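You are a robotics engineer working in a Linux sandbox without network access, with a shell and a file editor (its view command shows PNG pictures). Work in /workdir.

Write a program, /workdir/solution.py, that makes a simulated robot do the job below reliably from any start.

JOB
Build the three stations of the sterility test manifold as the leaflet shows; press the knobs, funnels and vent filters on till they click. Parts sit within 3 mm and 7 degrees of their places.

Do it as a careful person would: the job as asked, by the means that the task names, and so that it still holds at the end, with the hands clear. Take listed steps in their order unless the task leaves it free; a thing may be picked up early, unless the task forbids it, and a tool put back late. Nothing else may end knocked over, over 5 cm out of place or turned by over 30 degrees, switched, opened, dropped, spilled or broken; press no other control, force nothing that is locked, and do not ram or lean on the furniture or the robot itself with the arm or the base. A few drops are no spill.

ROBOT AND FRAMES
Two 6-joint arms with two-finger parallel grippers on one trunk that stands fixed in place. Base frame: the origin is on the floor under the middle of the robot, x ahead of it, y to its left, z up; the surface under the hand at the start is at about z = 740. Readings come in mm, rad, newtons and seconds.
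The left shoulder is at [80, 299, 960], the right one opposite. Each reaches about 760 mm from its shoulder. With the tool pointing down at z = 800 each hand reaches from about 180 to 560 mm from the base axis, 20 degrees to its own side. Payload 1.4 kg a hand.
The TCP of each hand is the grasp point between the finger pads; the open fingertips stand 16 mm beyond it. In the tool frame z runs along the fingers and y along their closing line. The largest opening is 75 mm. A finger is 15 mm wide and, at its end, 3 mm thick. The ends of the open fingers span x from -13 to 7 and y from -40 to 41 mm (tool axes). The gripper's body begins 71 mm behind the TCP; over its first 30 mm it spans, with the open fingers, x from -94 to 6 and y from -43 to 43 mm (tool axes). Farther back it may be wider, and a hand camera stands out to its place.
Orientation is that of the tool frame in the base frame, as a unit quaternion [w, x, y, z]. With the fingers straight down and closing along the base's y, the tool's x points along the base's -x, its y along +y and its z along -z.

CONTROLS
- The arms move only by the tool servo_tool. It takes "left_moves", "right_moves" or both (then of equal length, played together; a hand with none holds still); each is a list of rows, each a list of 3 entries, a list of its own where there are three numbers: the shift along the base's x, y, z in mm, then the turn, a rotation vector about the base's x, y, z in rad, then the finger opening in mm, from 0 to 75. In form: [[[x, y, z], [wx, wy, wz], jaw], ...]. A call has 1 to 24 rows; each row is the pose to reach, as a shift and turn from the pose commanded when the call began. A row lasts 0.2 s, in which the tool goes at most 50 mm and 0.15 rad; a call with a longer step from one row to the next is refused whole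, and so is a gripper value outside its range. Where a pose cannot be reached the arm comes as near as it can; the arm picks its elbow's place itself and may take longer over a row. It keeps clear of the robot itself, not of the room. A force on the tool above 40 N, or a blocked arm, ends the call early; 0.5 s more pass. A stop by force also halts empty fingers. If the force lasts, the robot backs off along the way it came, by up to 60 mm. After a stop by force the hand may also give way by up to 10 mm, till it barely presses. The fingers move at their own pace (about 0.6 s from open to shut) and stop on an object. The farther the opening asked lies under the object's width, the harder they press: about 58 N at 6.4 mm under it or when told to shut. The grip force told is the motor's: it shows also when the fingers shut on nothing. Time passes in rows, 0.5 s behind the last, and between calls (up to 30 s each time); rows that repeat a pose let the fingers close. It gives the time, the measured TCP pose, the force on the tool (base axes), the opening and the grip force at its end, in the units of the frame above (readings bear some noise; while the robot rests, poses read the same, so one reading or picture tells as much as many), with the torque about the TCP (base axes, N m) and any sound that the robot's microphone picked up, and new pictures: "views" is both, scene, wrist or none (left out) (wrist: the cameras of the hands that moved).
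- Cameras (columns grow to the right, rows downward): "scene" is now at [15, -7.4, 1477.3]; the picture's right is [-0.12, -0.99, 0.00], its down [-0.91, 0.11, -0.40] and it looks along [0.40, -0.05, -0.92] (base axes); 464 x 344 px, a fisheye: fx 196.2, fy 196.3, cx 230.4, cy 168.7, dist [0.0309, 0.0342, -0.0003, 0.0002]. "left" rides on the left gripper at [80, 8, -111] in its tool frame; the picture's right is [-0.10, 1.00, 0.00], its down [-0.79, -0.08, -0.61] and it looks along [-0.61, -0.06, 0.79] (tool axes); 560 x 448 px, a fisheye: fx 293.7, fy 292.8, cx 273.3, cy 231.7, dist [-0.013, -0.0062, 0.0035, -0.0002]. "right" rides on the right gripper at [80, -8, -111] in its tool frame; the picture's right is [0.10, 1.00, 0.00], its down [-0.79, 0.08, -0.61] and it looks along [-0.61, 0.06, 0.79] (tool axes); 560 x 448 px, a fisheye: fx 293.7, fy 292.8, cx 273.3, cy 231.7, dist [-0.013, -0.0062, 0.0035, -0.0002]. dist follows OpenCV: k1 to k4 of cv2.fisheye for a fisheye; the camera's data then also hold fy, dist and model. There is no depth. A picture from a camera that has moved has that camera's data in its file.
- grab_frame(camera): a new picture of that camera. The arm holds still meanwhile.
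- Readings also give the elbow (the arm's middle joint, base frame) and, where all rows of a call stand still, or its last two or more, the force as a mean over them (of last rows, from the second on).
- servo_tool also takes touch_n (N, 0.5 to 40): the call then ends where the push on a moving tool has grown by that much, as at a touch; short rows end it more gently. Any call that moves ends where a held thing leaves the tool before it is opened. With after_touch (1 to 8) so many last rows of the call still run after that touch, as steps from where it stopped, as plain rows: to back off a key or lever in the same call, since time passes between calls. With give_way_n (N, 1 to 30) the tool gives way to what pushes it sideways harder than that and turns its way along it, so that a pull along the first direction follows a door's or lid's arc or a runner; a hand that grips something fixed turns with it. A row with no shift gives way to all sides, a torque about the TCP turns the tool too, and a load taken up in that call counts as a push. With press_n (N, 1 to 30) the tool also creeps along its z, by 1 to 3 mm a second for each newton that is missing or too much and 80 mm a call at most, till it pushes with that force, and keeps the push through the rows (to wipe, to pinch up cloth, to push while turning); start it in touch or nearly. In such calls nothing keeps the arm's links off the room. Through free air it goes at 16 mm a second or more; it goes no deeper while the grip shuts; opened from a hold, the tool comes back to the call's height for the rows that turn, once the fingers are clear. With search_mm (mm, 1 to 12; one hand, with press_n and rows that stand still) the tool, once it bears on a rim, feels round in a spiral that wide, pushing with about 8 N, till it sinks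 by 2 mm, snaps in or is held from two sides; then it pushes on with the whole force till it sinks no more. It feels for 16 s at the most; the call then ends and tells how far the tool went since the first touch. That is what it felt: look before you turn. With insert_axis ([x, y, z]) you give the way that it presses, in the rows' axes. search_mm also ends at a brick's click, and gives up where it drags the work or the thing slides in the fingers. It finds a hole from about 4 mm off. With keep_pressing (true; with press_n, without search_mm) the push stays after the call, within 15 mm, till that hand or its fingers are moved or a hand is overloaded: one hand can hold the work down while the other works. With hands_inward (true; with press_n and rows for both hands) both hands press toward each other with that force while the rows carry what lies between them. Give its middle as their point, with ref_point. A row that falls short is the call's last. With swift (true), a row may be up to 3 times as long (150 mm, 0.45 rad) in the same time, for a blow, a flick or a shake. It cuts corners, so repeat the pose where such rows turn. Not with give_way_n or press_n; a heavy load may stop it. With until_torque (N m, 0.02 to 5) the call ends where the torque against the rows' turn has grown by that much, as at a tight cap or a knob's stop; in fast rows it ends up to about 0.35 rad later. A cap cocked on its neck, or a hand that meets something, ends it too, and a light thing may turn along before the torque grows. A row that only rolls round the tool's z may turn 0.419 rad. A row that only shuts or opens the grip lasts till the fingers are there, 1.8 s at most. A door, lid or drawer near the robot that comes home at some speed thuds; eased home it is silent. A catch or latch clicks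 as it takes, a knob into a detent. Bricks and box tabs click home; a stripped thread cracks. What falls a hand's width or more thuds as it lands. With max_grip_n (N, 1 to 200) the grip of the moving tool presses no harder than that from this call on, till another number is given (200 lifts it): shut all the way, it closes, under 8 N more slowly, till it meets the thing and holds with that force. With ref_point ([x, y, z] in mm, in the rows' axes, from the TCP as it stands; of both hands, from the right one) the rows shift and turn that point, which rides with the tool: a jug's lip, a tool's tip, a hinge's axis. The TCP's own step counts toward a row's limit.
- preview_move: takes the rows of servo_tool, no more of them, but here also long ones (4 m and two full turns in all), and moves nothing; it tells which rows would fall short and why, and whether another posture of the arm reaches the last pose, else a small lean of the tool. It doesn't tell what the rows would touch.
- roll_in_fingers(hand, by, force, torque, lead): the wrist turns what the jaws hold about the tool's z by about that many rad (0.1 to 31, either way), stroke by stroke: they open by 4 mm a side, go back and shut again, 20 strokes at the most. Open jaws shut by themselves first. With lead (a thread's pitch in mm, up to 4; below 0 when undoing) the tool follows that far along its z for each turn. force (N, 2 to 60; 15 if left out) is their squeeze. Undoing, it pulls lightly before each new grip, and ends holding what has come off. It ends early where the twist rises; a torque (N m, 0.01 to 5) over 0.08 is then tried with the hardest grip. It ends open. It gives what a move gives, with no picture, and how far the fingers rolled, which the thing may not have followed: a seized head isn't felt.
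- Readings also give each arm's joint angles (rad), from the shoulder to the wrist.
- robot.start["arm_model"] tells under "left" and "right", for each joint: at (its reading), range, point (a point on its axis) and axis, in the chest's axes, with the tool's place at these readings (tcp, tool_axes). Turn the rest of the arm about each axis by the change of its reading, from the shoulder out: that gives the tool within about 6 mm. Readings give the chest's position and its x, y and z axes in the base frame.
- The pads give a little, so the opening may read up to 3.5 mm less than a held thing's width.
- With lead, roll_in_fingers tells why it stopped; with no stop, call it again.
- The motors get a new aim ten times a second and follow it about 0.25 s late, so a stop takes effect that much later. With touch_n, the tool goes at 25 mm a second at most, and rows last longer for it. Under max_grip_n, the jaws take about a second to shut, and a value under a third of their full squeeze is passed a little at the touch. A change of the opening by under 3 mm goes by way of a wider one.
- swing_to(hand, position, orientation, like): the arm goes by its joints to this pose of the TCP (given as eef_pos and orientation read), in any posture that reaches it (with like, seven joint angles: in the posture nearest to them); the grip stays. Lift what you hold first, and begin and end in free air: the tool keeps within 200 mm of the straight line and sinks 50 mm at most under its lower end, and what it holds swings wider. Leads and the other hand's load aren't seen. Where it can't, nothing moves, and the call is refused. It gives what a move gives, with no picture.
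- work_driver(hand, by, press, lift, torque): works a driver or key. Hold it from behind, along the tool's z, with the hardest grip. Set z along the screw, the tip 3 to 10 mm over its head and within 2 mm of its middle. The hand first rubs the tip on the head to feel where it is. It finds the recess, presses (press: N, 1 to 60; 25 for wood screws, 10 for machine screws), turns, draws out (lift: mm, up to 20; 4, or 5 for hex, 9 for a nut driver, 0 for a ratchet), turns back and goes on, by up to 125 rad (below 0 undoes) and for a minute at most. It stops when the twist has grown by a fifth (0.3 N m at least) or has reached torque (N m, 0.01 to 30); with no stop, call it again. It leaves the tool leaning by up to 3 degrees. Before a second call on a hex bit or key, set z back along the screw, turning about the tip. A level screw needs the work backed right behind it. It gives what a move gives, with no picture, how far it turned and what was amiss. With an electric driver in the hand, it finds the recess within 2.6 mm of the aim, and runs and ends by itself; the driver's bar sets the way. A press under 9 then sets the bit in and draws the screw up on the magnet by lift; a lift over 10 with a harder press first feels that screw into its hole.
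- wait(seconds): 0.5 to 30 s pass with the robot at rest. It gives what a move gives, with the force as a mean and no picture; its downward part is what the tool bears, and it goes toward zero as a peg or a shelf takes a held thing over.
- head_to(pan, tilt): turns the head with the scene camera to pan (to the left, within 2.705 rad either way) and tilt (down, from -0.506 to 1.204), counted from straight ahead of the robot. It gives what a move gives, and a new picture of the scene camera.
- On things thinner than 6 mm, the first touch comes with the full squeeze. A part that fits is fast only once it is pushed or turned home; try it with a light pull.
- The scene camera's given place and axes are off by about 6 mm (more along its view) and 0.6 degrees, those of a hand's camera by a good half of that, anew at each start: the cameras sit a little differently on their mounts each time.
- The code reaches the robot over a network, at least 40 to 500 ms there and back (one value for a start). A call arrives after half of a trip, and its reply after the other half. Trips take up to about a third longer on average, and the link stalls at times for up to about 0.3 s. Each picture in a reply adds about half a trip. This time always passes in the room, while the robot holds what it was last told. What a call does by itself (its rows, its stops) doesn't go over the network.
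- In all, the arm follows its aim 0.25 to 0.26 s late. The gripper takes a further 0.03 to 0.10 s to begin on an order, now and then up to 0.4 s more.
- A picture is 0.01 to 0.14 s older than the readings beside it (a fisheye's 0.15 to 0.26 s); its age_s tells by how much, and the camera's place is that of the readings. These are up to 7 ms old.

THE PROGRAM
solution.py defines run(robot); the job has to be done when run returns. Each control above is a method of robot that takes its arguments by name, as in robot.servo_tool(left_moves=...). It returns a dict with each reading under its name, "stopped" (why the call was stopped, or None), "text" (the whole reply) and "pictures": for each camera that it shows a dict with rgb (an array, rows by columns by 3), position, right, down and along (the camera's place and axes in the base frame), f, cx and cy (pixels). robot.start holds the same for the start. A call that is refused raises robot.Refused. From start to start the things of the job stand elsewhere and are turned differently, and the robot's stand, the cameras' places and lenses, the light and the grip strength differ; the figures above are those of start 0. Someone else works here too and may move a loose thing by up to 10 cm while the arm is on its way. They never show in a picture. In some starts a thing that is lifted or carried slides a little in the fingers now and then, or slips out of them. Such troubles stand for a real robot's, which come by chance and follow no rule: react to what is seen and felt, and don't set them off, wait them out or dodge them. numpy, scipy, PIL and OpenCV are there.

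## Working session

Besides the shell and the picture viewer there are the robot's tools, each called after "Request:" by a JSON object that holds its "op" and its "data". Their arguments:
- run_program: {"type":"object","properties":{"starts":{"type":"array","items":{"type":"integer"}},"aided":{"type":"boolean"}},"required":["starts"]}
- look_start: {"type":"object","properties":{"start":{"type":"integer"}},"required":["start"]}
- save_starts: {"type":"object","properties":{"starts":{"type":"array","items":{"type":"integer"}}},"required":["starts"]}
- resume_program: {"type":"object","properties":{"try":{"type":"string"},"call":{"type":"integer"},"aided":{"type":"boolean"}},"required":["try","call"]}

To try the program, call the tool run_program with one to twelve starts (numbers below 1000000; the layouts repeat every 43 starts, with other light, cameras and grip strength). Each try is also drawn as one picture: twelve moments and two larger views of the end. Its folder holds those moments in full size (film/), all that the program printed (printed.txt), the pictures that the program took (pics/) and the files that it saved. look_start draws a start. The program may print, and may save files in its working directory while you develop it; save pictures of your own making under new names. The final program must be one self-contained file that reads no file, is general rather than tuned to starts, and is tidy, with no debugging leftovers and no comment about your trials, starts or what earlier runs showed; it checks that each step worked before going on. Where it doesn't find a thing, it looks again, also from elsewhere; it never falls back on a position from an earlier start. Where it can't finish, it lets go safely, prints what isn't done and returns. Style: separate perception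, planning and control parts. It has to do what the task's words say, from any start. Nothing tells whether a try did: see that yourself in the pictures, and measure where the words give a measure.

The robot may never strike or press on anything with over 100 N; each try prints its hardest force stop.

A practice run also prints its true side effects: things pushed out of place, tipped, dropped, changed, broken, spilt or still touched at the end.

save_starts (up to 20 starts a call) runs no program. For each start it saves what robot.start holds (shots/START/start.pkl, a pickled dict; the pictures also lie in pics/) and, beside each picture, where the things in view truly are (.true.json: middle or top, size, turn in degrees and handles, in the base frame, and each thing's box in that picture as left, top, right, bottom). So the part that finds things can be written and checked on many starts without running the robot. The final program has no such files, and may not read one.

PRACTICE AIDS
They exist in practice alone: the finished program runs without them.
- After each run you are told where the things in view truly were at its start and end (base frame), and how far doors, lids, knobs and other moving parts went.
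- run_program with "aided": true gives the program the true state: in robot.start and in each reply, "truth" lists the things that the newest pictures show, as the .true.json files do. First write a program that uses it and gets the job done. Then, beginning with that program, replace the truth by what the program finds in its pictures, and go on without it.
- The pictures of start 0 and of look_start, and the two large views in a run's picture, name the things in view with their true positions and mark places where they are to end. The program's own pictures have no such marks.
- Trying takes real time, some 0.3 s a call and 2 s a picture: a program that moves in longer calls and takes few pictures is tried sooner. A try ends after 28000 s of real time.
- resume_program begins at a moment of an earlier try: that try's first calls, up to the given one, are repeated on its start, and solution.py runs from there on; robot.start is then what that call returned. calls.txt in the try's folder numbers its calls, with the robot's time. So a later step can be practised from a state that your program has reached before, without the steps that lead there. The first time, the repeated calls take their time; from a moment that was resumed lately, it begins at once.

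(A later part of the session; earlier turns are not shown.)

Request:
{"op": "run_program", "data": {"starts": [44,51,61,68]}}

```text
start 44: the program ran to its end; ended at 3086 s after 1224 calls; force stops 0; side effects: none; picture: runs/024_start44/film.png
truly, at the start (base frame, mm): filter manifold middle [507.0, -50.0, 766.0], turned 90.0 degrees; filter base middle [593.0, 359.0, 758.0], turned -171.0 degrees; membrane disc middle [290.0, 228.0, 747.0], turned 148.0 degrees; funnel lid middle [322.0, -178.0, 752.0], turned 78.0 degrees; filter base middle [449.0, 125.0, 764.0], turned -175.0 degrees; membrane disc middle [512.0, 409.0, 747.0], turned -164.0 degrees; funnel lid middle [296.0, -61.0, 752.0], turned -84.0 degrees; filter base middle [384.0, 400.0, 757.0], turned 65.0 degrees; membrane disc middle [416.0, 261.0, 753.0], turned 88.0 degrees; funnel lid middle [291.0, -386.0, 752.0], turned 174.0 degrees; valve knob middle [280.0, 103.0, 755.0], turned -39.0 degrees; filter funnel middle [635.0, -443.0, 774.0], turned 123.0 degrees; vent filter middle [304.0, -300.0, 752.0], turned -21.0 degrees; valve knob middle [335.0, 29.0, 755.0], turned 111.0 degrees; filter funnel middle [494.0, -344.0, 780.0], turned 28.0 degrees; vent filter middle [450.0, -265.0, 758.0], turned 35.0 degrees
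truly, at the end (base frame, mm): filter manifold middle [507.0, -50.0, 766.0], turned 90.0 degrees; funnel lid middle [497.0, 35.0, 875.0], turned 136.0 degrees; funnel lid middle [497.0, -135.0, 875.0], turned -115.0 degrees; filter base middle [497.0, -135.0, 791.0], turned -51.0 degrees; funnel lid middle [497.0, -49.0, 875.0], turned -100.0 degrees; valve knob middle [555.0, -135.0, 787.0], turned -86.0 degrees; filter funnel middle [497.0, -50.0, 835.0], turned 140.0 degrees; vent filter middle [497.0, -49.0, 891.0], turned 18.0 degrees; filter funnel middle [497.0, 35.0, 835.0], turned -154.0 degrees; vent filter middle [496.0, -194.0, 751.0], turned 41.0 degrees; filter funnel middle [497.0, -135.0, 835.0], turned -126.0 degrees; vent filter middle [497.0, -135.0, 891.0], turned -123.0 degrees; filter funnel board middle [460.0, -330.0, 747.0], turned -90.0 degrees; filter base board middle [466.0, 234.0, 753.0], turned -92.0 degrees
test drop
the valve knob has slipped out
test drop
the filter base has slipped out
test drop
the membrane disc has slipped out
test drop
the filter funnel has slipped out
test drop
the funnel lid has slipped out
things have moved round the funnel lid
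test drop
the vent filter has slipped out
things have moved round the vent filter
no vent filter can be taken as things stand
no vent filter can be taken as things stand
things have moved round the vent filter
things have moved round the vent filter
no vent filter can be taken as things stand
no vent filter can be taken as things stand
things have moved round the vent filter
no vent filter can be taken as things stand
not done: the vent filter of station 3

start 51: the program ran to its end; ended at 3141 s after 982 calls; force stops 0; side effects: none; picture: runs/024_start51/film.png
truly, at the start (base frame, mm): filter manifold middle [305.0, 11.0, 766.0], turned 18.0 degrees; filter base middle [494.0, 407.0, 758.0], turned 172.0 degrees; membrane disc middle [252.0, 268.0, 753.0], turned 26.0 degrees; funnel lid middle [309.0, -259.0, 759.0], turned -150.0 degrees; filter base middle [414.0, 282.0, 765.0], turned -55.0 degrees; membrane disc middle [307.0, 465.0, 747.0], turned 43.0 degrees; funnel lid middle [196.0, -218.0, 752.0], turned -97.0 degrees; filter base middle [497.0, 7.0, 758.0], turned 174.0 degrees; membrane disc middle [331.0, 285.0, 753.0], turned 21.0 degrees; funnel lid middle [405.0, -312.0, 758.0], turned 60.0 degrees; valve knob middle [392.0, 142.0, 755.0], turned -60.0 degrees; filter funnel middle [474.0, -200.0, 780.0], turned -63.0 degrees; vent filter middle [446.0, -418.0, 751.0], turned -5.0 degrees; valve knob middle [501.0, 114.0, 755.0], turned -43.0 degrees; filter funnel middle [203.0, -307.0, 774.0], turned -56.0 degrees; valve knob middle [509.0, 304.0, 755.0], turned -88.0 degrees
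truly, at the end (base frame, mm): filter manifold middle [305.0, 11.0, 766.0], turned 18.0 degrees; filter base middle [494.0, 407.0, 758.0], turned 172.0 degrees; membrane disc middle [252.0, 268.0, 753.0], turned 26.0 degrees; funnel lid middle [309.0, -259.0, 759.0], turned -150.0 degrees; filter base middle [414.0, 282.0, 765.0], turned -55.0 degrees; membrane disc middle [307.0, 465.0, 747.0], turned 43.0 degrees; funnel lid middle [196.0, -218.0, 752.0], turned -97.0 degrees; filter base middle [497.0, 7.0, 758.0], turned 174.0 degrees; membrane disc middle [331.0, 285.0, 753.0], turned 21.0 degrees; funnel lid middle [405.0, -312.0, 758.0], turned 60.0 degrees; valve knob middle [239.0, -62.0, 787.0], turned -45.0 degrees; filter funnel middle [474.0, -200.0, 780.0], turned -63.0 degrees; vent filter middle [446.0, -418.0, 751.0], turned -5.0 degrees; filter funnel middle [203.0, -307.0, 774.0], turned -56.0 degrees; vent filter middle [523.0, -284.0, 752.0], turned 87.0 degrees; valve knob middle [890.0, 283.0, 752.0], turned -2.0 degrees
test drop
the valve knob has slipped out
no valve knob can be taken as things stand
no valve knob can be taken as things stand
no valve knob can be taken as things stand
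no valve knob can be taken as things stand
no valve knob can be taken as things stand
no valve knob can be taken as things stand
no valve knob can be taken as things stand
no valve knob can be taken as things stand
no valve knob can be taken as things stand
no valve knob can be taken as things stand
no valve knob can be taken as things stand
no valve knob can be taken as things stand
no valve knob can be taken as things stand
no valve knob can be taken as things stand
no valve knob can be taken as things stand
not done: the valve knob of station 3
not done: the filter base of station 1
not done: the filter base of station 2
not done: the filter base of station 3
not done: the membrane disc of station 1
not done: the membrane disc of station 2
not done: the membrane disc of station 3
not done: the filter funnel of station 1
not done: the filter funnel of station 2
not done: the filter funnel of station 3
not done: the funnel lid of station 1
not done: the funnel lid of station 2
not done: the funnel lid of station 3
not done: the vent filter of station 1
not done: the vent filter of station 2
not done: the vent filter of station 3

start 61: the program ran to its end; ended at 2281 s after 738 calls; force stops 0; side effects: none; picture: runs/024_start61/film.png
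truly, at the start (base frame, mm): filter manifold middle [493.0, -57.0, 766.0], turned -94.0 degrees; filter base middle [570.0, 387.0, 757.0], turned 104.0 degrees; membrane disc middle [404.0, 282.0, 753.0], turned -96.0 degrees; funnel lid middle [460.0, -245.0, 758.0], turned -90.0 degrees; filter base middle [295.0, 199.0, 758.0], turned -19.0 degrees; membrane disc middle [537.0, 115.0, 753.0], turned -149.0 degrees; funnel lid middle [460.0, -330.0, 758.0], turned -90.0 degrees; filter base middle [367.0, 419.0, 758.0], turned -147.0 degrees; membrane disc middle [313.0, -121.0, 747.0], turned -59.0 degrees; funnel lid middle [422.0, -540.0, 752.0], turned 9.0 degrees; valve knob middle [328.0, 286.0, 755.0], turned -89.0 degrees; filter funnel middle [561.0, -295.0, 780.0], turned 157.0 degrees; vent filter middle [354.0, -352.0, 758.0], turned 73.0 degrees; valve knob middle [599.0, 87.0, 755.0], turned -95.0 degrees; filter funnel middle [304.0, -242.0, 774.0], turned 57.0 degrees; valve knob middle [281.0, -34.0, 755.0], turned 124.0 degrees
truly, at the end (base frame, mm): filter manifold middle [493.0, -57.0, 766.0], turned -94.0 degrees; filter base middle [570.0, 387.0, 757.0], turned 104.0 degrees; membrane disc middle [404.0, 282.0, 753.0], turned -96.0 degrees; funnel lid middle [460.0, -245.0, 758.0], turned -90.0 degrees; filter base middle [295.0, 199.0, 758.0], turned -19.0 degrees; membrane disc middle [537.0, 115.0, 753.0], turned -149.0 degrees; funnel lid middle [460.0, -330.0, 758.0], turned -90.0 degrees; filter base middle [367.0, 419.0, 758.0], turned -147.0 degrees; membrane disc middle [313.0, -121.0, 747.0], turned -59.0 degrees; funnel lid middle [422.0, -540.0, 752.0], turned 9.0 degrees; filter funnel middle [561.0, -295.0, 780.0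], turned 157.0 degrees; vent filter middle [354.0, -352.0, 758.0], turned 73.0 degrees; valve knob middle [690.0, 74.0, 751.0], turned 54.0 degrees; filter funnel middle [304.0, -242.0, 774.0], turned 57.0 degrees; vent filter middle [636.0, -359.0, 752.0], turned 4.0 degrees; filter funnel middle [573.0, -471.0, 777.0], turned 18.0 degrees
things have moved round the valve knob
test drop
the valve knob has slipped out
things have moved round the valve knob
things have moved round the valve knob
no valve knob can be taken as things stand
the fingers do not get round the valve knob
the fingers do not get round the valve knob
the valve knob was not gripped
things have moved round the valve knob
things have moved round the valve knob
things have moved round the valve knob
no valve knob can be taken as things stand
things have moved round the valve knob
things have moved round the valve knob
things have moved round the valve knob
no valve knob can be taken as things stand
the fingers do not get round the valve knob
no valve knob can be taken as things stand
not done: the valve knob of station 3
not done: the filter base of station 1
not done: the filter base of station 2
not done: the filter base of station 3
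not done: the membrane disc of station 1
not done: the membrane disc of station 2
not done: the membrane disc of station 3
not done: the filter funnel of station 1
not done: the filter funnel of station 2
not done: the filter funnel of station 3
not done: the funnel lid of station 1
not done: the funnel lid of station 2
not done: the funnel lid of station 3
not done: the vent filter of station 1
not done: the vent filter of station 2
not done: the vent filter of station 3

start 68: the program ran to its end; ended at 1771 s after 887 calls; force stops 0; side effects: none; picture: runs/024_start68/film.png
truly, at the start (base frame, mm): filter manifold middle [432.0, 81.0, 766.0], turned 0.0 degrees; filter base middle [299.0, 413.0, 758.0], turned 16.0 degrees; membrane disc middle [335.0, 491.0, 747.0], turned 14.0 degrees; funnel lid middle [300.0, -318.0, 752.0], turned 166.0 degrees; filter base middle [450.0, 526.0, 758.0], turned -42.0 degrees; membrane disc middle [641.0, 474.0, 747.0], turned -160.0 degrees; funnel lid middle [576.0, -71.0, 752.0], turned -22.0 degrees; filter base middle [541.0, 292.0, 765.0], turned -124.0 degrees; membrane disc middle [692.0, 392.0, 747.0], turned 34.0 degrees; funnel lid middle [482.0, -311.0, 758.0], turned 83.0 degrees; valve knob middle [447.0, 348.0, 761.0], turned 5.0 degrees; filter funnel middle [319.0, -179.0, 778.0], turned 170.0 degrees; vent filter middle [464.0, -103.0, 752.0], turned 131.0 degrees; valve knob middle [301.0, 213.0, 755.0], turned -24.0 degrees; filter funnel middle [538.0, -411.0, 774.0], turned 59.0 degrees; vent filter middle [381.0, -438.0, 752.0], turned -178.0 degrees
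truly, at the end (base frame, mm): filter manifold middle [432.0, 81.0, 766.0], turned 0.0 degrees; filter base middle [517.0, 92.0, 791.0], turned -102.0 degrees; funnel lid middle [517.0, 92.0, 875.0], turned 150.0 degrees; funnel lid middle [433.0, 91.0, 875.0], turned -99.0 degrees; filter base middle [432.0, 91.0, 791.0], turned 133.0 degrees; funnel lid middle [348.0, 90.0, 875.0], turned 140.0 degrees; filter funnel middle [517.0, 92.0, 835.0], turned -32.0 degrees; vent filter middle [433.0, 91.0, 891.0], turned 96.0 degrees; filter funnel middle [347.0, 90.0, 835.0], turned 131.0 degrees; vent filter middle [348.0, 90.0, 891.0], turned -81.0 degrees; valve knob middle [517.0, 34.0, 787.0], turned -25.0 degrees; filter funnel middle [432.0, 91.0, 835.0], turned -139.0 degrees; filter base board middle [460.0, 330.0, 753.0], turned -90.0 degrees; filter funnel board middle [460.0, -230.0, 747.0], turned -90.0 degrees
test drop
the valve knob has slipped out
test drop
the filter base has slipped out
test drop
the membrane disc has slipped out
test drop
the filter funnel has slipped out
test drop
the funnel lid has slipped out
test drop
the vent filter has slipped out
```

```bash
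cd /workdir/dev; ls; wc src/*.py; cat build.py; ls ../runs | tail -20
```

```text
__pycache__
arm1.py
arm2.py
au.py
ba0.py
ba1.pkl
ba1.py
ba2.py
ba3.pkl
ba3.py
ba4.pkl
ba4.py
ba5.py
ba6.pkl
ba6.py
build.py
c1.py
c10.py
c2.py
c3.py
c4.py
c5.py
c6.py
c7.py
c8.py
c9.py
cam0.py
ctl0.py
d0.py
d1.py
d2.py
d3.py
d4.py
d5.py
d6.py
d7.py
devba.py
devkit.py
ed.py
exp1.py
exp2.py
f0.py
f1.py
f2.py
g0.py
g1.py
g2.py
g3.py
g4.py
gba.pkl
gba.py
k0.py
k1.py
k2.py
k3.py
k4.py
kin.py
lay.py
lib.py
m1.py
m2.py
mkw.py
p0.py
p1.py
p2.py
p3.py
p4.py
pba.py
probe.txt
q.py
q10.py
q11.py
q12.py
q13.py
q14.py
q2.py
q3.py
q4.py
q5.py
q6.py
q7.py
q8.py
q9.py
r1.py
r2.py
r3.py
r4.py
r5.py
r6.py
r7.py
rs.py
s0.py
s1.py
s2.py
s3.py
sh.py
smoke.py
src
st.py
st2.py
sum.sh
t0.py
t1.py
view.py
w.sh
   89   324  2588 src/a_geometry.py
  228  1547 11684 src/b_shapes.py
  262  1628 14181 src/c_view.py
  138   921  7424 src/d_arm.py
  174  1320  9963 src/e_detect.py
  191  1291 11087 src/f_world.py
  267  2007 14981 src/g_plan.py
  147   848  7575 src/h_control.py
  309  1680 16066 src/i_job.py
 1805 11566 95549 total
import glob,sys,re
parts=[open(f).read().rstrip('\n') for f in sorted(glob.glob('/workdir/dev/src/*.py'))]
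s='\n\n\n'.join(parts)+'\n'
if 'final' in sys.argv: s=''.join(l for l in s.splitlines(True) if not l.rstrip().endswith('#D'))
else: s=s.replace('import itertools','import os; os.environ["OPENBLAS_NUM_THREADS"]="1"; import itertools',1)+'\n\n'+open('/workdir/dev/devkit.py').read()+''.join(a+'\n' for a in sys.argv[1:])
compile(s,'s','exec');open('/workdir/solution.py','w').write(s);print(len(s.splitlines()),'lines')
021_start24
021_start25
021_start26
021_start27
021_start28
021_start9
022_start12
022_start17
022_start21
022_start22
022_start29
022_start60
023_start103
023_start146
023_start17
023_start64
024_start44
024_start51
024_start61
024_start68
```

```bash
cd /workdir/dev; cat src/a_*.py src/b_*.py src/c_*.py src/d_*.py
```

```text
"""Builds the three stations of the sterility test manifold.

The leaflet's order is kept: knobs, filter bases, membranes, funnels, lids, vent filters.
Perception fits the known outlines of the parts to the hand cameras' pictures, planning chooses
reachable and collision-free hand poses, and control carries them out and checks each step.
Lengths are in mm and angles in rad; poses are 4 x 4 matrices.
"""
import itertools
from contextlib import suppress
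from dataclasses import dataclass

import cv2
import numpy as np

# ======================================================================================
# Geometry
# ======================================================================================

AHEAD, UP = np.array([1.0, 0.0, 0.0]), np.array([0.0, 0.0, 1.0])
DEG = np.pi / 180
TABLE = 740.0
SIDE = {"left": 1.0, "right": -1.0}


def norm(v):
    return np.linalg.norm(v, axis=-1)


def unit(v):
    v = np.asarray(v, float)
    return v / (norm(v)[..., None] + 1e-12)


def rot(vector):
    return cv2.Rodrigues(np.array(vector, float))[0]


def rotvec(matrix):
    return cv2.Rodrigues(np.array(matrix, float))[0].ravel()


def angle_between(a, b):
    return float(np.arctan2(norm(np.cross(a, b)), np.dot(a, b)))


def turn_onto(a, b):
    """The least rotation that takes direction a to direction b."""
    axis = np.cross(a, b)
    if norm(axis) < 1e-9:
        axis = np.cross(a, [0.6, 0.8, 0.1])
    return rot(unit(axis) * angle_between(a, b))


def pose(rotation=None, position=(0, 0, 0)):
    matrix = np.eye(4)
    if rotation is not None:
        matrix[:3, :3] = rotation
    matrix[:3, 3] = position
    return matrix


def inv(matrix):
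    return pose(matrix[:3, :3].T, -matrix[:3, :3].T @ matrix[:3, 3])


def apply(matrix, points):
    return np.asarray(points, float) @ matrix[:3, :3].T + matrix[:3, 3]


def shifted(matrix, shift):
    return pose(matrix[:3, :3], matrix[:3, 3] + shift)


def turned(matrix, rotation, about):
    return pose(rotation @ matrix[:3, :3], about + rotation @ (matrix[:3, 3] - about))


def nudged(matrix, twist):
    """The pose shifted by twist[:3] and turned about its own origin by twist[3:]."""
    return pose(rot(twist[3:]) @ matrix[:3, :3], matrix[:3, 3] + twist[:3])


def filled_in(way, step):
    """Waypoints with more between them, so that no coordinate changes by more than a step."""
    return np.vstack([np.linspace(a, b, int(np.abs(b - a).max() / step) + 2) for a, b in zip(way, way[1:])])


def twist_between(start, end):
    return np.r_[end[:3, 3] - start[:3, 3], rotvec(end[:3, :3] @ start[:3, :3].T)]
# ======================================================================================
# Perception: shapes
# ======================================================================================


class Shape:
    """The edges that a thing shows and the solids that hide edges, in the thing's own frame.

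    rings: (x, y, z, radius) circles; tubes: (x, y, z0, z1, outer, inner) upright solids whose
    flanks are edges too; lines: pairs of points; hulls: convex solids as rows (normal, offset).
    """

    def __init__(self, rings=(), tubes=(), lines=(), hulls=(), spacing=2.0):
        self.rings, self.lines = np.array(rings, float).reshape(-1, 4), lines
        self.tubes = np.array(tubes, float).reshape(-1, 6)
        self.hulls = [np.array(hull, float) for hull in hulls]
        points, tangents = [np.zeros((0, 3))], [np.zeros((0, 3))]
        for x, y, z, radius in rings:
            a = np.linspace(0, 2 * np.pi, max(14, int(2 * np.pi * radius / spacing)), endpoint=False)
            points.append(np.c_[x + radius * np.cos(a), y + radius * np.sin(a), z + 0 * a])
            tangents.append(np.c_[-np.sin(a), np.cos(a), 0 * a])
        for start, end in np.array(lines, float).reshape(-1, 2, 3):
            count = max(2, int(norm(end - start) / spacing / 1.5))
            points.append(start + (np.arange(count)[:, None] + 0.5) / count * (end - start))
            tangents.append(np.tile(unit(end - start), (count, 1)))
        self.points, self.tangents = np.vstack(points), np.vstack(tangents)
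        self.flanks = np.array([(x, y, z, outer, side) for x, y, z0, z1, outer, _ in self.tubes
                                for z in np.arange(z0 + 1.5, z1 - 1, spacing * 0.75)
                                for side in (-1, 1)]).reshape(-1, 5)

    def edges(self, eye):
        """Points and tangents of all edges for an eye at this place, hidden ones included."""
        centre, radius, side = self.flanks[:, :3], self.flanks[:, 3], self.flanks[:, 4]
        to_eye = eye[:2] - centre[:, :2]
        a = np.arctan2(to_eye[:, 1], to_eye[:, 0]) + side * np.arccos(np.minimum(1, radius / (norm(to_eye) + 1e-9)))
        flank = centre + radius[:, None] * np.c_[np.cos(a), np.sin(a), 0 * a]
        return np.vstack([self.points, flank]), np.vstack([self.tangents, np.tile(UP, (len(flank), 1))])

    def hides(self, eye, points, margin):
        """Which points the solids, grown by the margin, hide from the eye."""
        ray = points - eye
        ray = np.where(np.abs(ray) < 1e-9, 1e-9, ray)
        hidden = np.zeros(len(points), bool)
        if len(self.tubes):
            x, y, z0, z1, outer, inner = self.tubes.T[:, :, None]
            ta, tb = (z0 - margin - eye[2]) / ray[:, 2], (z1 + margin - eye[2]) / ray[:, 2]
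            t0, t1 = np.maximum(np.minimum(ta, tb), 0), np.minimum(np.maximum(ta, tb), 1)
            a = ray[:, 0] ** 2 + ray[:, 1] ** 2
            b = (eye[0] - x) * ray[:, 0] + (eye[1] - y) * ray[:, 1]
            c = (eye[0] - x) ** 2 + (eye[1] - y) ** 2
            first, nearest, last = (a * t * t + 2 * b * t + c for t in (t0, np.clip(-b / a, t0, t1), t1))
            in_wall = (inner == 0) | (np.maximum(first, last) > np.maximum(inner - margin, 0) ** 2)
            hidden |= ((t0 < t1) & (nearest < (outer + margin) ** 2) & in_wall).any(0)
        for hull in self.hulls:
            rate = hull[:, :3] @ ray.T
            t = (hull[:, 3] + margin - hull[:, :3] @ eye)[:, None] / np.where(np.abs(rate) < 1e-9, 1e-9, rate)
            hidden |= np.where(rate < 0, t, 0).max(0).clip(0) < np.where(rate >= 0, t, 1).min(0).clip(None, 1)
        return hidden

    def distance(self, points):
        """Distance of points from the solids, with bores counted as filled."""
        nearest = np.full(points.shape[:-1], np.inf)
        for x, y, z0, z1, outer, _ in self.tubes:
            out = np.hypot(points[..., 0] - x, points[..., 1] - y) - outer
            over = np.abs(points[..., 2] - (z0 + z1) / 2) - (z1 - z0) / 2
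            nearest = np.minimum(nearest, np.where((out > 0) & (over > 0), np.hypot(out, over), np.maximum(out, over)))
        for hull in self.hulls:
            nearest = np.minimum(nearest, (points @ hull[:, :3].T - hull[:, 3]).max(-1))
        return nearest


@dataclass(eq=False)
class Body:
    """A shape at a pose."""
    shape: Shape
    pose: np.ndarray

    @property
    def place(self):
        return self.pose[:3, 3]

    @property
    def axis(self):
        return self.pose[:3, 2]

    def hides(self, eye, points, margin):
        back = inv(self.pose)
        return self.shape.hides(apply(back, eye), apply(back, points), margin)

    def distance(self, points):
        return self.shape.distance(apply(inv(self.pose), points))


def box_hull(low, high):
    return np.c_[np.vstack([-np.eye(3), np.eye(3)]), np.r_[-np.array(low, float), high]]


def lathe(rings, tubes, spacing):
    return Shape([(0, 0, *ring) for ring in rings], [(0, 0, *tube) for tube in tubes], spacing=spacing)


@dataclass(eq=False)
class Kind:
    """A sort of part. Its frame has the origin in the middle of its lower end and z along its axis."""
    name: str
    shape: Shape
    radius: float   # of the band that the fingers hold
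    middle: float   # height of the middle of that band
    hold: float     # height at which fingers from above pinch it
    seat: tuple     # y and z of its origin in the manifold's frame once it is mounted
    depth: float    # how far it enters its seat
    clicks: bool
    rests: tuple    # tilts in degrees at which it can lie on a level surface
    share: float    # least share of its band that shows its colour


class Part(Body):
    """One of the parts to be mounted; one in its seat also knows its station."""

    def __init__(self, kind, at, station=None):
        super().__init__(kind.shape, at)
        self.kind, self.station = kind, station

    @property
    def centre(self):
        return self.place + self.kind.middle * self.axis

    @property
    def tilt(self):
        return angle_between(self.axis, UP)


KNOB = Kind("valve knob", lathe(
    [(31.2, 10.2), (28.9, 12.05), (15.9, 12.05), (15.9, 5.7), (0, 5.3)],
    [(0, 15.9, 5.7, 0), (15.9, 28.9, 12.05, 0), (28.9, 31.2, 10.2, 0)], 1.2),
    radius=12.05, middle=22.5, hold=25.5, seat=(-47.25, 30.5), depth=15.0, clicks=True,
    rests=(0, 67, 90, 180), share=0.6)
BASE = Kind("filter base", lathe(
    [(36.4, 23.7), (36.4, 20.5), (32, 20.5), (28.4, 23.7), (28.4, 27.45), (20.8, 27.45), (0, 7.4)],
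    [(0, 20.8, 7.75, 0), (20.8, 28.4, 27.45, 0), (28.4, 32, 23.7, 0), (32, 36.4, 23.7, 20.5)], 2.5),
    radius=27.45, middle=24.5, hold=22.5, seat=(10.7, 32.0), depth=20.0, clicks=False,
    rests=(0, 45, 90, 180), share=0.7)
MEMBRANE = Kind("membrane disc", lathe(
    [(13.8, 17.25), (12.2, 19.35), (0, 19.35)],
    [(0, 12.2, 19.35, 0), (12.2, 13.8, 17.25, 0)], 1.5),
    radius=19.5, middle=7.0, hold=13.0, seat=(10.7, 64.5), depth=4.0, clicks=False,
    rests=(0, 90, 180), share=0.25)
FUNNEL = Kind("filter funnel", lathe(
    [(67.5, 27.8), (67.5, 24.75), (9.6, 27.8), (0.7, 27.6), (0.7, 24.75)],
    [(0.7, 9.6, 27.6, 24.75), (9.6, 67.5, 27.8, 24.75)], 2.0),
    radius=27.4, middle=34.0, hold=46.0, seat=(10.7, 60.7), depth=8.0, clicks=True,
    rests=(0, 90, 180), share=0.7)
LID = Kind("funnel lid", lathe(
    [(0, 23.5), (7.8, 27.35), (15.6, 27.35), (16.8, 6.35), (25, 6.35), (25, 2.85)],
    [(0, 7.8, 23.5, 0), (7.8, 15.6, 27.35, 0), (16.8, 25, 6.35, 2.85)], 1.5),
    radius=27.35, middle=11.7, hold=15.5, seat=(10.7, 121.7), depth=7.0, clicks=False,
    rests=(0, 90, 156), share=0.7)
VENT = Kind("vent filter", lathe(
    [(0, 2.4), (9.4, 13.85), (16.4, 13.85), (17.4, 10.85), (17.4, 3.2), (24, 3.2)],
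    [(0, 9.4, 2.6, 0), (9.4, 16.4, 13.85, 0), (17.4, 24, 3.2, 0)], 1.2),
    radius=13.9, middle=12.9, hold=11.5, seat=(10.7, 138.0), depth=8.5, clicks=True,
    rests=(0, 36, 90, 144, 180), share=0.4)
KINDS = (KNOB, BASE, MEMBRANE, FUNNEL, LID, VENT)
SITS_ON = {MEMBRANE: BASE, FUNNEL: BASE, LID: FUNNEL, VENT: LID}
STATIONS = (-85.0, 0.0, 85.0)


def rectangle(left, right, front, back, height, corner=0.0):
    return ([((x, front + corner, height), (x, back - corner, height)) for x in (left, right)]
            + [((left + corner, y, height), (right - corner, y, height)) for y in (front, back)])


def sockets(places, floor, top, radius, bore):
    """The rings and the tubes of upright sockets."""
    return ([(*place, *ring) for place in places for ring in ((top, radius), (top, bore), (floor, radius))],
            [(*place, floor, top, radius, bore) for place in places])


def manifold_shape():
    for_bases = sockets([(x, BASE.seat[0]) for x in STATIONS], 28.5, 51.6, 14.9, 8.4)
    for_knobs = sockets([(x, KNOB.seat[0]) for x in STATIONS], 28.5, 45.6, 11.4, 6.15)
    lines = rectangle(-123.6, 123.6, -64.85, 42.3, 0) + rectangle(-123.6, 123.6, -64.85, 42.3, 27.1)
    hulls = [box_hull((-123.6, -64.85, 0), (123.6, 42.3, 27.1)), box_hull((97, 42.3, 8), (111, 68, 20))]
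    return Shape(for_bases[0] + for_knobs[0], for_bases[1] + for_knobs[1], lines, hulls, 2.5)


def assembly_shape(mounted):
    """The manifold and the parts mounted on it as one shape."""
    rings, tubes = [MANIFOLD.rings], [MANIFOLD.tubes]
    for kind, station in mounted:
        rings.append(kind.shape.rings + (station, *kind.seat, 0))
        tubes.append(kind.shape.tubes + (station, *kind.seat, kind.seat[1], 0, 0))
    return Shape(np.vstack(rings), np.vstack(tubes), MANIFOLD.lines, MANIFOLD.hulls, 2.5)


def board_shape(*rows):
    """A board with rows of three holders, each row given as x, top, radius and bore."""
    rings, tubes = zip(*(sockets([(x, y) for y in STATIONS], 6, *sizes) for x, *sizes in rows))
    lines = rectangle(-125.1, 125.1, -120.1, 120.1, 6, 12) + rectangle(-125.1, 125.1, -120.1, 120.1, 0, 12)
    return Shape(sum(rings, []), sum(tubes, []), lines, [box_hull((-125.1, -120.1, 0), (125.1, 120.1, 6))], 3.5)


def leaflet_shape():
    leaning, hull = rot([0, 30 * DEG, 0]), box_hull((-2.5, -210, 0), (200, 210, 305))
    hull[:, :3] = hull[:, :3] @ leaning.T
    corners = np.array([(-2.5, -210, 4.3), (-2.5, 210, 4.3), (-2.5, 210, 305), (-2.5, -210, 305)]) @ leaning.T
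    return Shape(lines=list(zip(corners, np.roll(corners, 1, 0))), hulls=[hull], spacing=5)


MANIFOLD, LEAFLET = manifold_shape(), leaflet_shape()
BEAM = Shape(hulls=[box_hull((-400, -455, 795), (158, 455, 856))])  # that bears the robot's arms
BOARDS = {"left": board_shape((-74.9, 21.5, 9.8, 6.4), (85.2, 26.3, 11.8, 8.4)), "right": board_shape((-75, 15, 6.15, 3))}


def gripper_shapes(side, opening):
    """The edges of the fingers, and the solids of the gripper, in the tool frame."""
    lines, hulls = [], [box_hull((-94, -50, -200), (8, 50, -63))]
    for finger in (-1, 1):
        mirror, shift = np.array([1, finger * side, 1]), np.array([0, opening / 2, 0])
        heel = -71.2 if finger > 0 else -64.05
        edges = [((6.34, 3.56, 7.4), (6.34, 7.09, -12.6)), ((6.34, 7.09, -12.6), (6.34, 23, -50.9)),
                 ((-13.58, 0, 5.4), (-43.64, 0, -40.6)), ((6.34, 23, heel), (-25, 23, heel))]
        lines += list((np.array(edges + 3 * [((5.91, 0, 14.3), (5.91, 2.5, 14.3))]) + shift) * mirror)
        for outer, low, high in (((0, 0.985, 0.174, 4.8), -12.6, 14.3), ((0, 0.924, 0.384, 1.7), heel, -12.6)):
            faces = np.array([outer, (0, 1, 0, 23), (0, -1, 0, 0), (1, 0, 0, 6.34), (-0.837, 0, 0.547, 14.3),
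                              (0, 0, -1, -low), (0, 0, 1, high)])
            hulls.append(np.c_[faces[:, :3] * mirror, faces[:, 3] + faces[:, :3] @ shift])
    return Shape(lines=lines, spacing=1.0), Shape(hulls=hulls)
# ======================================================================================
# Perception: pictures and outline fitting
# ======================================================================================


class View:
    """A fisheye picture with the pose of its camera."""

    BINS = 8

    def __init__(self, picture):
        self.rgb = np.ascontiguousarray(picture["rgb"], dtype=np.uint8)
        self.focal = np.array([picture["f"], picture["fy"]], float)
        self.centre = np.array([picture["cx"], picture["cy"]], float)
        self.dist = np.array(picture["dist"], float)
        u, _, vt = np.linalg.svd(np.c_[picture["right"], picture["down"], picture["along"]])
        self.pose = pose(u @ vt, picture["position"])
< truncated lines 335-436 >
... best, 1).clip(-reach - 2, reach + 2), strength / (strength + 3.0)


class Outline:
    """The edge points of a body that a view should show."""

    def __init__(self, view, body, others=()):
        self.view, self.body = view, body
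        eye = apply(inv(body.pose), view.eye)
        local, tangents = body.shape.edges(eye)
        points = apply(body.pose, local)
        pixels = view.project(points)
        along = view.project(points + 0.2 * tangents @ body.pose[:3, :3].T) - pixels
        index = np.flatnonzero(view.covers(pixels) & (norm(along) * norm(points - view.eye) > 0.06 * view.focal[0]))
        index = index[~body.shape.hides(eye, local[index], -0.15)]
        for other in others:
            if other is not body and len(index):
                index = index[~other.hides(view.eye, points[index], -0.2)]
        for screen in view.screens:
            index = index[~screen.hides(np.zeros(3), apply(inv(view.pose), points[index]), 0.3)]
        self.index, self.local, self.pixels = index, local[index], pixels[index]
        self.normals = unit(along[index])[:, ::-1] * [-1, 1]

    def __len__(self):
        return len(self.index)

    def find_edges(self, reach):
        self.peaks, self.sureness = self.view.edge_peaks(self.pixels, self.normals, reach)

    def misses(self, blur):
        """For each point: how far the matching edge lies along its normal, and the match's weight."""
        moved = ((self.view.project(apply(self.body.pose, self.local)) - self.pixels) * self.normals).sum(1)
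        gaps = self.peaks - moved[:, None]
        weights = self.sureness * np.exp(-0.5 * (gaps / blur) ** 2)
        total = weights.sum(1)
        return (weights * gaps).sum(1) / (total + 1e-9), total / (total + 0.25)

    def slopes(self, about):
        """Pixels that each point moves along its normal for a twist of the body about a point."""
        points = apply(self.body.pose, self.local)
        moved = self.view.project(points + 0.01 * np.eye(3)[:, None]) - self.view.project(points)
        rate = (moved * self.normals).sum(2).T / 0.01
        return np.c_[rate, np.cross(points - about, rate)]


def spread(shift, turn):
    """Covariance of a twist from the standard deviations of its shift and its turn."""
    return np.diag(np.r_[np.broadcast_to(shift, 3), np.broadcast_to(turn, 3)] ** 2.0)


def wobble(shift, tilt, part):
    """Covariance of the pose of a round part that may have shifted, and tilted about its centre."""
    covariance, lever = spread(shift, 0), np.eye(6)
    covariance[3:, 3:] = tilt ** 2 * (np.eye(3) - np.outer(part.axis, part.axis))
    lever[:3, 3:] = np.cross(np.eye(3), part.place - part.centre).T
    return lever @ covariance @ lever.T


class Fit:
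    """Moves one view or one body until the outlines of the bodies lie on the edges of the views."""

    PIXEL_NOISE = 1.6

    def __init__(self, free, covariance, views, bodies, others=()):
        self.free, self.views, self.bodies, self.others = free, views, bodies, (*bodies, *others)
        self.prior, self.prior_covariance = free.pose.copy(), covariance + spread(1e-3, 1e-5)
        self.covariance, self.score, self.count = self.prior_covariance, 0.0, 0
        self.sign = -1 if isinstance(free, View) else 1

    def outlines(self):
        found = [Outline(view, body, dict.fromkeys(self.others)) for view in self.views for body in self.bodies]
        return [outline for outline in found if len(outline)]

    def surprise(self):
        """Squared standard deviations between the pose and where it was expected."""
        twist = twist_between(self.prior, self.free.pose)
        return float(twist @ np.linalg.solve(self.prior_covariance, twist))

    def refine(self, blurs=(2.0, 1.2, 0.8)):
        stiffness = np.linalg.inv(self.prior_covariance)
        self.score, self.count, outlines = 0.0, 0, []
        for blur in blurs:
            outlines = self.outlines()
            for outline in outlines:
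                outline.find_edges(np.ceil(3 * blur))
            slopes = [self.sign * outline.slopes(self.free.pose[:3, 3]) for outline in outlines]
            for _ in range(4):
                normal, pull = stiffness.copy(), stiffness @ twist_between(self.free.pose, self.prior)
                for outline, slope in zip(outlines, slopes):
                    miss, weight = outline.misses(blur)
                    weighted = slope.T * (weight / (self.PIXEL_NOISE * max(blur, 1)) ** 2)
                    normal, pull = normal + weighted @ slope, pull + weighted @ miss
                self.covariance = np.linalg.inv(normal)
                self.free.pose = nudged(self.free.pose, 1.3 * self.covariance @ pull)
        if outlines:
            weights = np.concatenate([outline.misses(0.7)[1] for outline in outlines])
            self.score, self.count = float(weights.mean()), len(weights)
        return self

    def guesses(self, keep):
        """The most promising distinct poses among many drawn from the prior."""
        view = self.views[0]
        outlines = [outline for outline in self.outlines() if outline.view is view]
        if not outlines:
            return []
        every = sum(map(len, outlines)) // 130 + 1
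        points = np.vstack([apply(outline.body.pose, outline.local) for outline in outlines])[::every]
        normals = np.vstack([outline.normals for outline in outlines])[::every]
        pixels, root = view.project(points), np.linalg.cholesky(self.prior_covariance)
        flow = np.array([view.project(points + self.sign * 0.01 * (mode[:3] + np.cross(mode[3:], points - self.prior[:3, 3])))
                         - pixels for mode in root.T]).reshape(6, -1) / 0.01
        sizes = np.linalg.svd(flow, compute_uv=False) / np.sqrt(len(points))
        if sizes[0] < 1.2:
            return []
        flow, pixels, dice = flow.astype(np.float32), pixels.astype(np.float32), np.random.default_rng(0)

        def best_of(draws, width, count):
            marks = np.concatenate([
                view.ridge_values(pixels + (part.astype(np.float32) @ flow).reshape(len(part), -1, 2), normals, width).mean(1)
                for part in np.array_split(draws, len(draws) // 2000 + 1)]) - 0.001 * (draws ** 2).sum(1)
            draws, chosen = draws[np.argsort(-marks)[:3000]], []
            while len(draws) and len(chosen) < count:
                chosen.append(draws[0])
                draws = draws[norm((draws - draws[0]) @ scale) > 3]
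            return np.array(chosen)

        scale = np.linalg.cholesky(flow.astype(float) @ flow.T / len(points) + 1e-3 * np.eye(6))
        jitter = np.linalg.cholesky(np.linalg.inv(scale @ scale.T / 1.5 ** 2 + 4 * np.eye(6)))
        draws = 1.2 * dice.standard_normal((int(np.clip(12 * np.prod(1 + sizes / 1.5), 500, 60000)), 6))
        draws = best_of(draws, 2, 30)
        for width, count in ((2, 15), (1, keep)):
            draws = np.repeat(draws, 120, axis=0)
            draws = best_of(draws + dice.standard_normal(draws.shape) @ jitter.T, width, count)
        return [nudged(self.prior, root @ draw) for draw in draws]

    def search(self, keep=3):
        """Refines from the prior and from the best guesses, and keeps the best result."""
        results = []
        for guess in [self.prior, *self.guesses(keep)]:
            self.free.pose = guess
            self.refine()
            results.append((self.score * min(1, self.count / 30) - 0.002 * self.surprise(), self.free.pose))
        self.free.pose = max(results, key=lambda result: result[0])[1]
        return self.refine((0.8,))
# ======================================================================================
# Planning: the arms' kinematics
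# ======================================================================================

DOWN = np.diag([-1.0, 1.0, -1.0])


def facing(heading, lean):
    """The tool's orientation with the fingers leaning from straight down toward a heading."""
    return rot(heading * UP) @ rot([0, -lean, 0]) @ DOWN


class Arm:
    """One arm as its motors read it, with the small errors by which the true hand differs from that.

    There is an error twist before each joint, one of the tool, and a last one for the play of the moment.
    """

    LINKS = np.array([(60, 300, 960), (20, 0, 0), (0, 0, 264), (-60, 0, 245), (0, 0, 74), (0, 0, 0),
                      (44, 0, 166.3), (0, 0, 0)])
    LOW = np.array([-2.58, -1.536, 0.42, -1.536, 0.035, -2.059])
    HIGH = np.array([2.58, 2.059, 3.054, 1.536, 3.107, 2.059])
    ZERO = np.array([0, 0, 0, 0, np.pi / 2, 0])
    ERROR_SIZES = np.array([(2.5, 2.5, 3.5, 0.45, 0.45, 0.3), (0.5, 0.5, 0.5, 0.15, 0.5, 0.15),
                            (0.5, 0.5, 1.5, 0.15, 0.35, 0.15), (0.5, 0.5, 1.5, 0.15, 3.0, 0.15),
                            (0.5, 0.5, 1.3, 1.5, 0.15, 0.15), (0.5, 0.5, 0.5, 0.15, 0.15, 2.3),
                            (1.0, 1.0, 1.0, 0.25, 0.25, 0.25), (0.9, 0.9, 0.9, 0.15, 0.15, 0.15)]
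                           ) * [1, 1, 1, DEG, DEG, DEG]

    def __init__(self, name):
        self.name, self.side = name, SIDE[name]
        side = self.side
        self.links = self.LINKS * [1, side, 1]
        self.axes = np.array([(0, 0, -side), (0, 1, 0), (0, 1, 0), (0, 1, 0), (-side, 0, 0), (0, 0, -side)])
        self.errors = np.zeros((8, 6))
        along = unit([-0.609, -0.06 * side, 0.791])
        down = unit(np.cross(along, [-0.098 * side, 0.995, 0]))
        self.camera = pose(np.c_[np.cross(down, along), down, along], [80.4, 8.2 * side, -111.1])

    def frames(self, joints):
        """The frames in which the six joints turn, and the tool frame."""
        frame, found = pose(), []
        turns = np.vstack([self.axes * (joints - self.ZERO)[:, None], np.zeros((2, 3))])
        for link, error, turn in zip(self.links, self.errors, turns):
            found.append(frame @ pose(rot(error[3:]), link + error[:3]))
            frame = found[-1] @ pose(rot(turn))
        return found

    def as_read(self, joints):
        """The tool poses of an error-free arm for any number of joint readings."""
        frame = pose()
        for link, axis, angle in zip(self.links, self.axes, np.moveaxis(joints - self.ZERO, -1, 0)[..., None, None]):
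            cross = np.pad(np.cross(np.eye(3), axis), (0, 1))
            frame = frame @ (pose(None, link) + np.sin(angle) * cross + (1 - np.cos(angle)) * cross @ cross)
        return frame @ pose(None, self.links[6])

    def tool(self, joints):
        return self.frames(joints)[-1]

    def error_slopes(self, joints, point):
        """The twist of the hand about a point for a change of each error."""
        columns = []
        for frame in self.frames(joints):
            axes = frame[:3, :3].T
            columns += [np.c_[axes, 0 * axes], np.c_[np.cross(axes, point - frame[:3, 3]), axes]]
        return np.vstack(columns).T

    def error_covariance(self):
        """The errors largely cancel at the grasp point in the middle of the workspace, where the arm is calibrated."""
        middle = pose(DOWN, (350, 300 * self.side, 850))
        mixing = np.eye(self.errors.size)
        mixing[:3, 3:-6] = -self.error_slopes(self.solve_as_read(middle), middle[:3, 3])[:3, 3:-6]
        return mixing * self.ERROR_SIZES.ravel() ** 2 @ mixing.T

    def main_errors(self):
        """How the whole arm is displaced, and by how much each joint reads short."""
        foot = nudged(pose(None, self.links[0]), self.errors[0]) @ pose(None, -self.links[0])
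        return foot, np.r_[0, (self.errors[1:6, 3:] * self.axes[1:]).sum(1)]

    def jacobian(self, joints, point):
        return np.einsum("ijk,jk->ij", self.error_slopes(joints, point).reshape(6, 8, 6)[:, :6, 3:], self.axes)

    def solve_as_read(self, poses):
        """The joint angles of an error-free arm for any number of tool poses; it points at those beyond its reach."""
        x, z = poses[..., :3, 0], poses[..., :3, 2]
        wrist = poses[..., :3, 3] - 44 * x - 166.3 * z - self.links[0]
        out = unit(wrist * [1, 1, 0])
        across = np.cross(UP, out)
        pitch = np.arctan2((z * out).sum(-1), z[..., 2]) % (2 * np.pi)
        swing = np.arcsin((z * across).sum(-1).clip(-1, 1))
        far, high = norm(wrist[..., :2]) - 74 * np.sin(pitch) - 20, wrist[..., 2] - 74 * np.cos(pitch)
        upper, fore = 264.0, np.hypot(245, 60)
        bend = np.arccos(((far ** 2 + high ** 2 - upper ** 2 - fore ** 2) / (2 * upper * fore)).clip(-1, 0.99))
        shoulder = np.arctan2(far, high) - np.arctan2(fore * np.sin(bend), upper + fore * np.cos(bend))
        elbow = bend + np.arctan2(60, 245)
        roll = np.arctan2((x * across).sum(-1), (poses[..., :3, 1] * across).sum(-1))
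        return np.stack([-self.side * np.arctan2(out[..., 1], out[..., 0]), shoulder, elbow, pitch - shoulder - elbow,
                         np.pi / 2 + self.side * swing, -self.side * roll], -1)

    def solve_roughly(self, poses):
        """The joint readings for any number of true tool poses, allowing for the main errors only."""
        foot, offsets = self.main_errors()
        return self.solve_as_read(inv(foot) @ poses) - offsets

    def true_angles(self, joints):
        foot, offsets = self.main_errors()
        return self.solve_as_read(foot @ self.as_read(joints + offsets))

    def solve(self, goal):
        """The joint readings that bring the true tool to a pose, or as near as the joints allow."""
        joints, weights = self.clipped(self.solve_roughly(goal)), np.repeat([1, 150], 3)
        for _ in range(3):
            now = self.tool(joints)
            joints = self.advance(joints, self.jacobian(joints, now[:3, 3]) * weights[:, None], twist_between(now, goal) * weights)
        return joints

    def advance(self, joints, slopes, change):
        """The joints after a short step toward making a change; the others make up for one that meets its limit."""
        def step(free, wanted):
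            whole = np.linalg.lstsq(slopes * free, wanted, rcond=None)[0]
            return whole / max(1, np.abs(whole).max() / 0.2)

        excess, first = self.true_angles(joints) - joints, joints + step(True, change)
        stuck = self.clipped(first, excess) != first
        limited = np.where(stuck, self.clipped(first, excess), joints)
        return self.clipped(limited + step(~stuck, change - slopes @ (limited - joints)), excess)

    def clipped(self, angles, excess=0):
        """Angles that keep within the limits, also with an excess added."""
        return np.clip(angles, self.LOW + 0.005 - np.minimum(excess, 0), self.HIGH - 0.005 - np.maximum(excess, 0))

    def within_limits(self, joints):
        """The nearest readings at which neither they nor the true angles pass a limit."""
        return self.clipped(self.solve_roughly(self.as_read(self.clipped(self.true_angles(joints)))))

    def leeway(self, joints):
        angles = np.array([joints, self.true_angles(joints)])
        return np.minimum(angles - self.LOW, self.HIGH - angles).min((0, -1))
```

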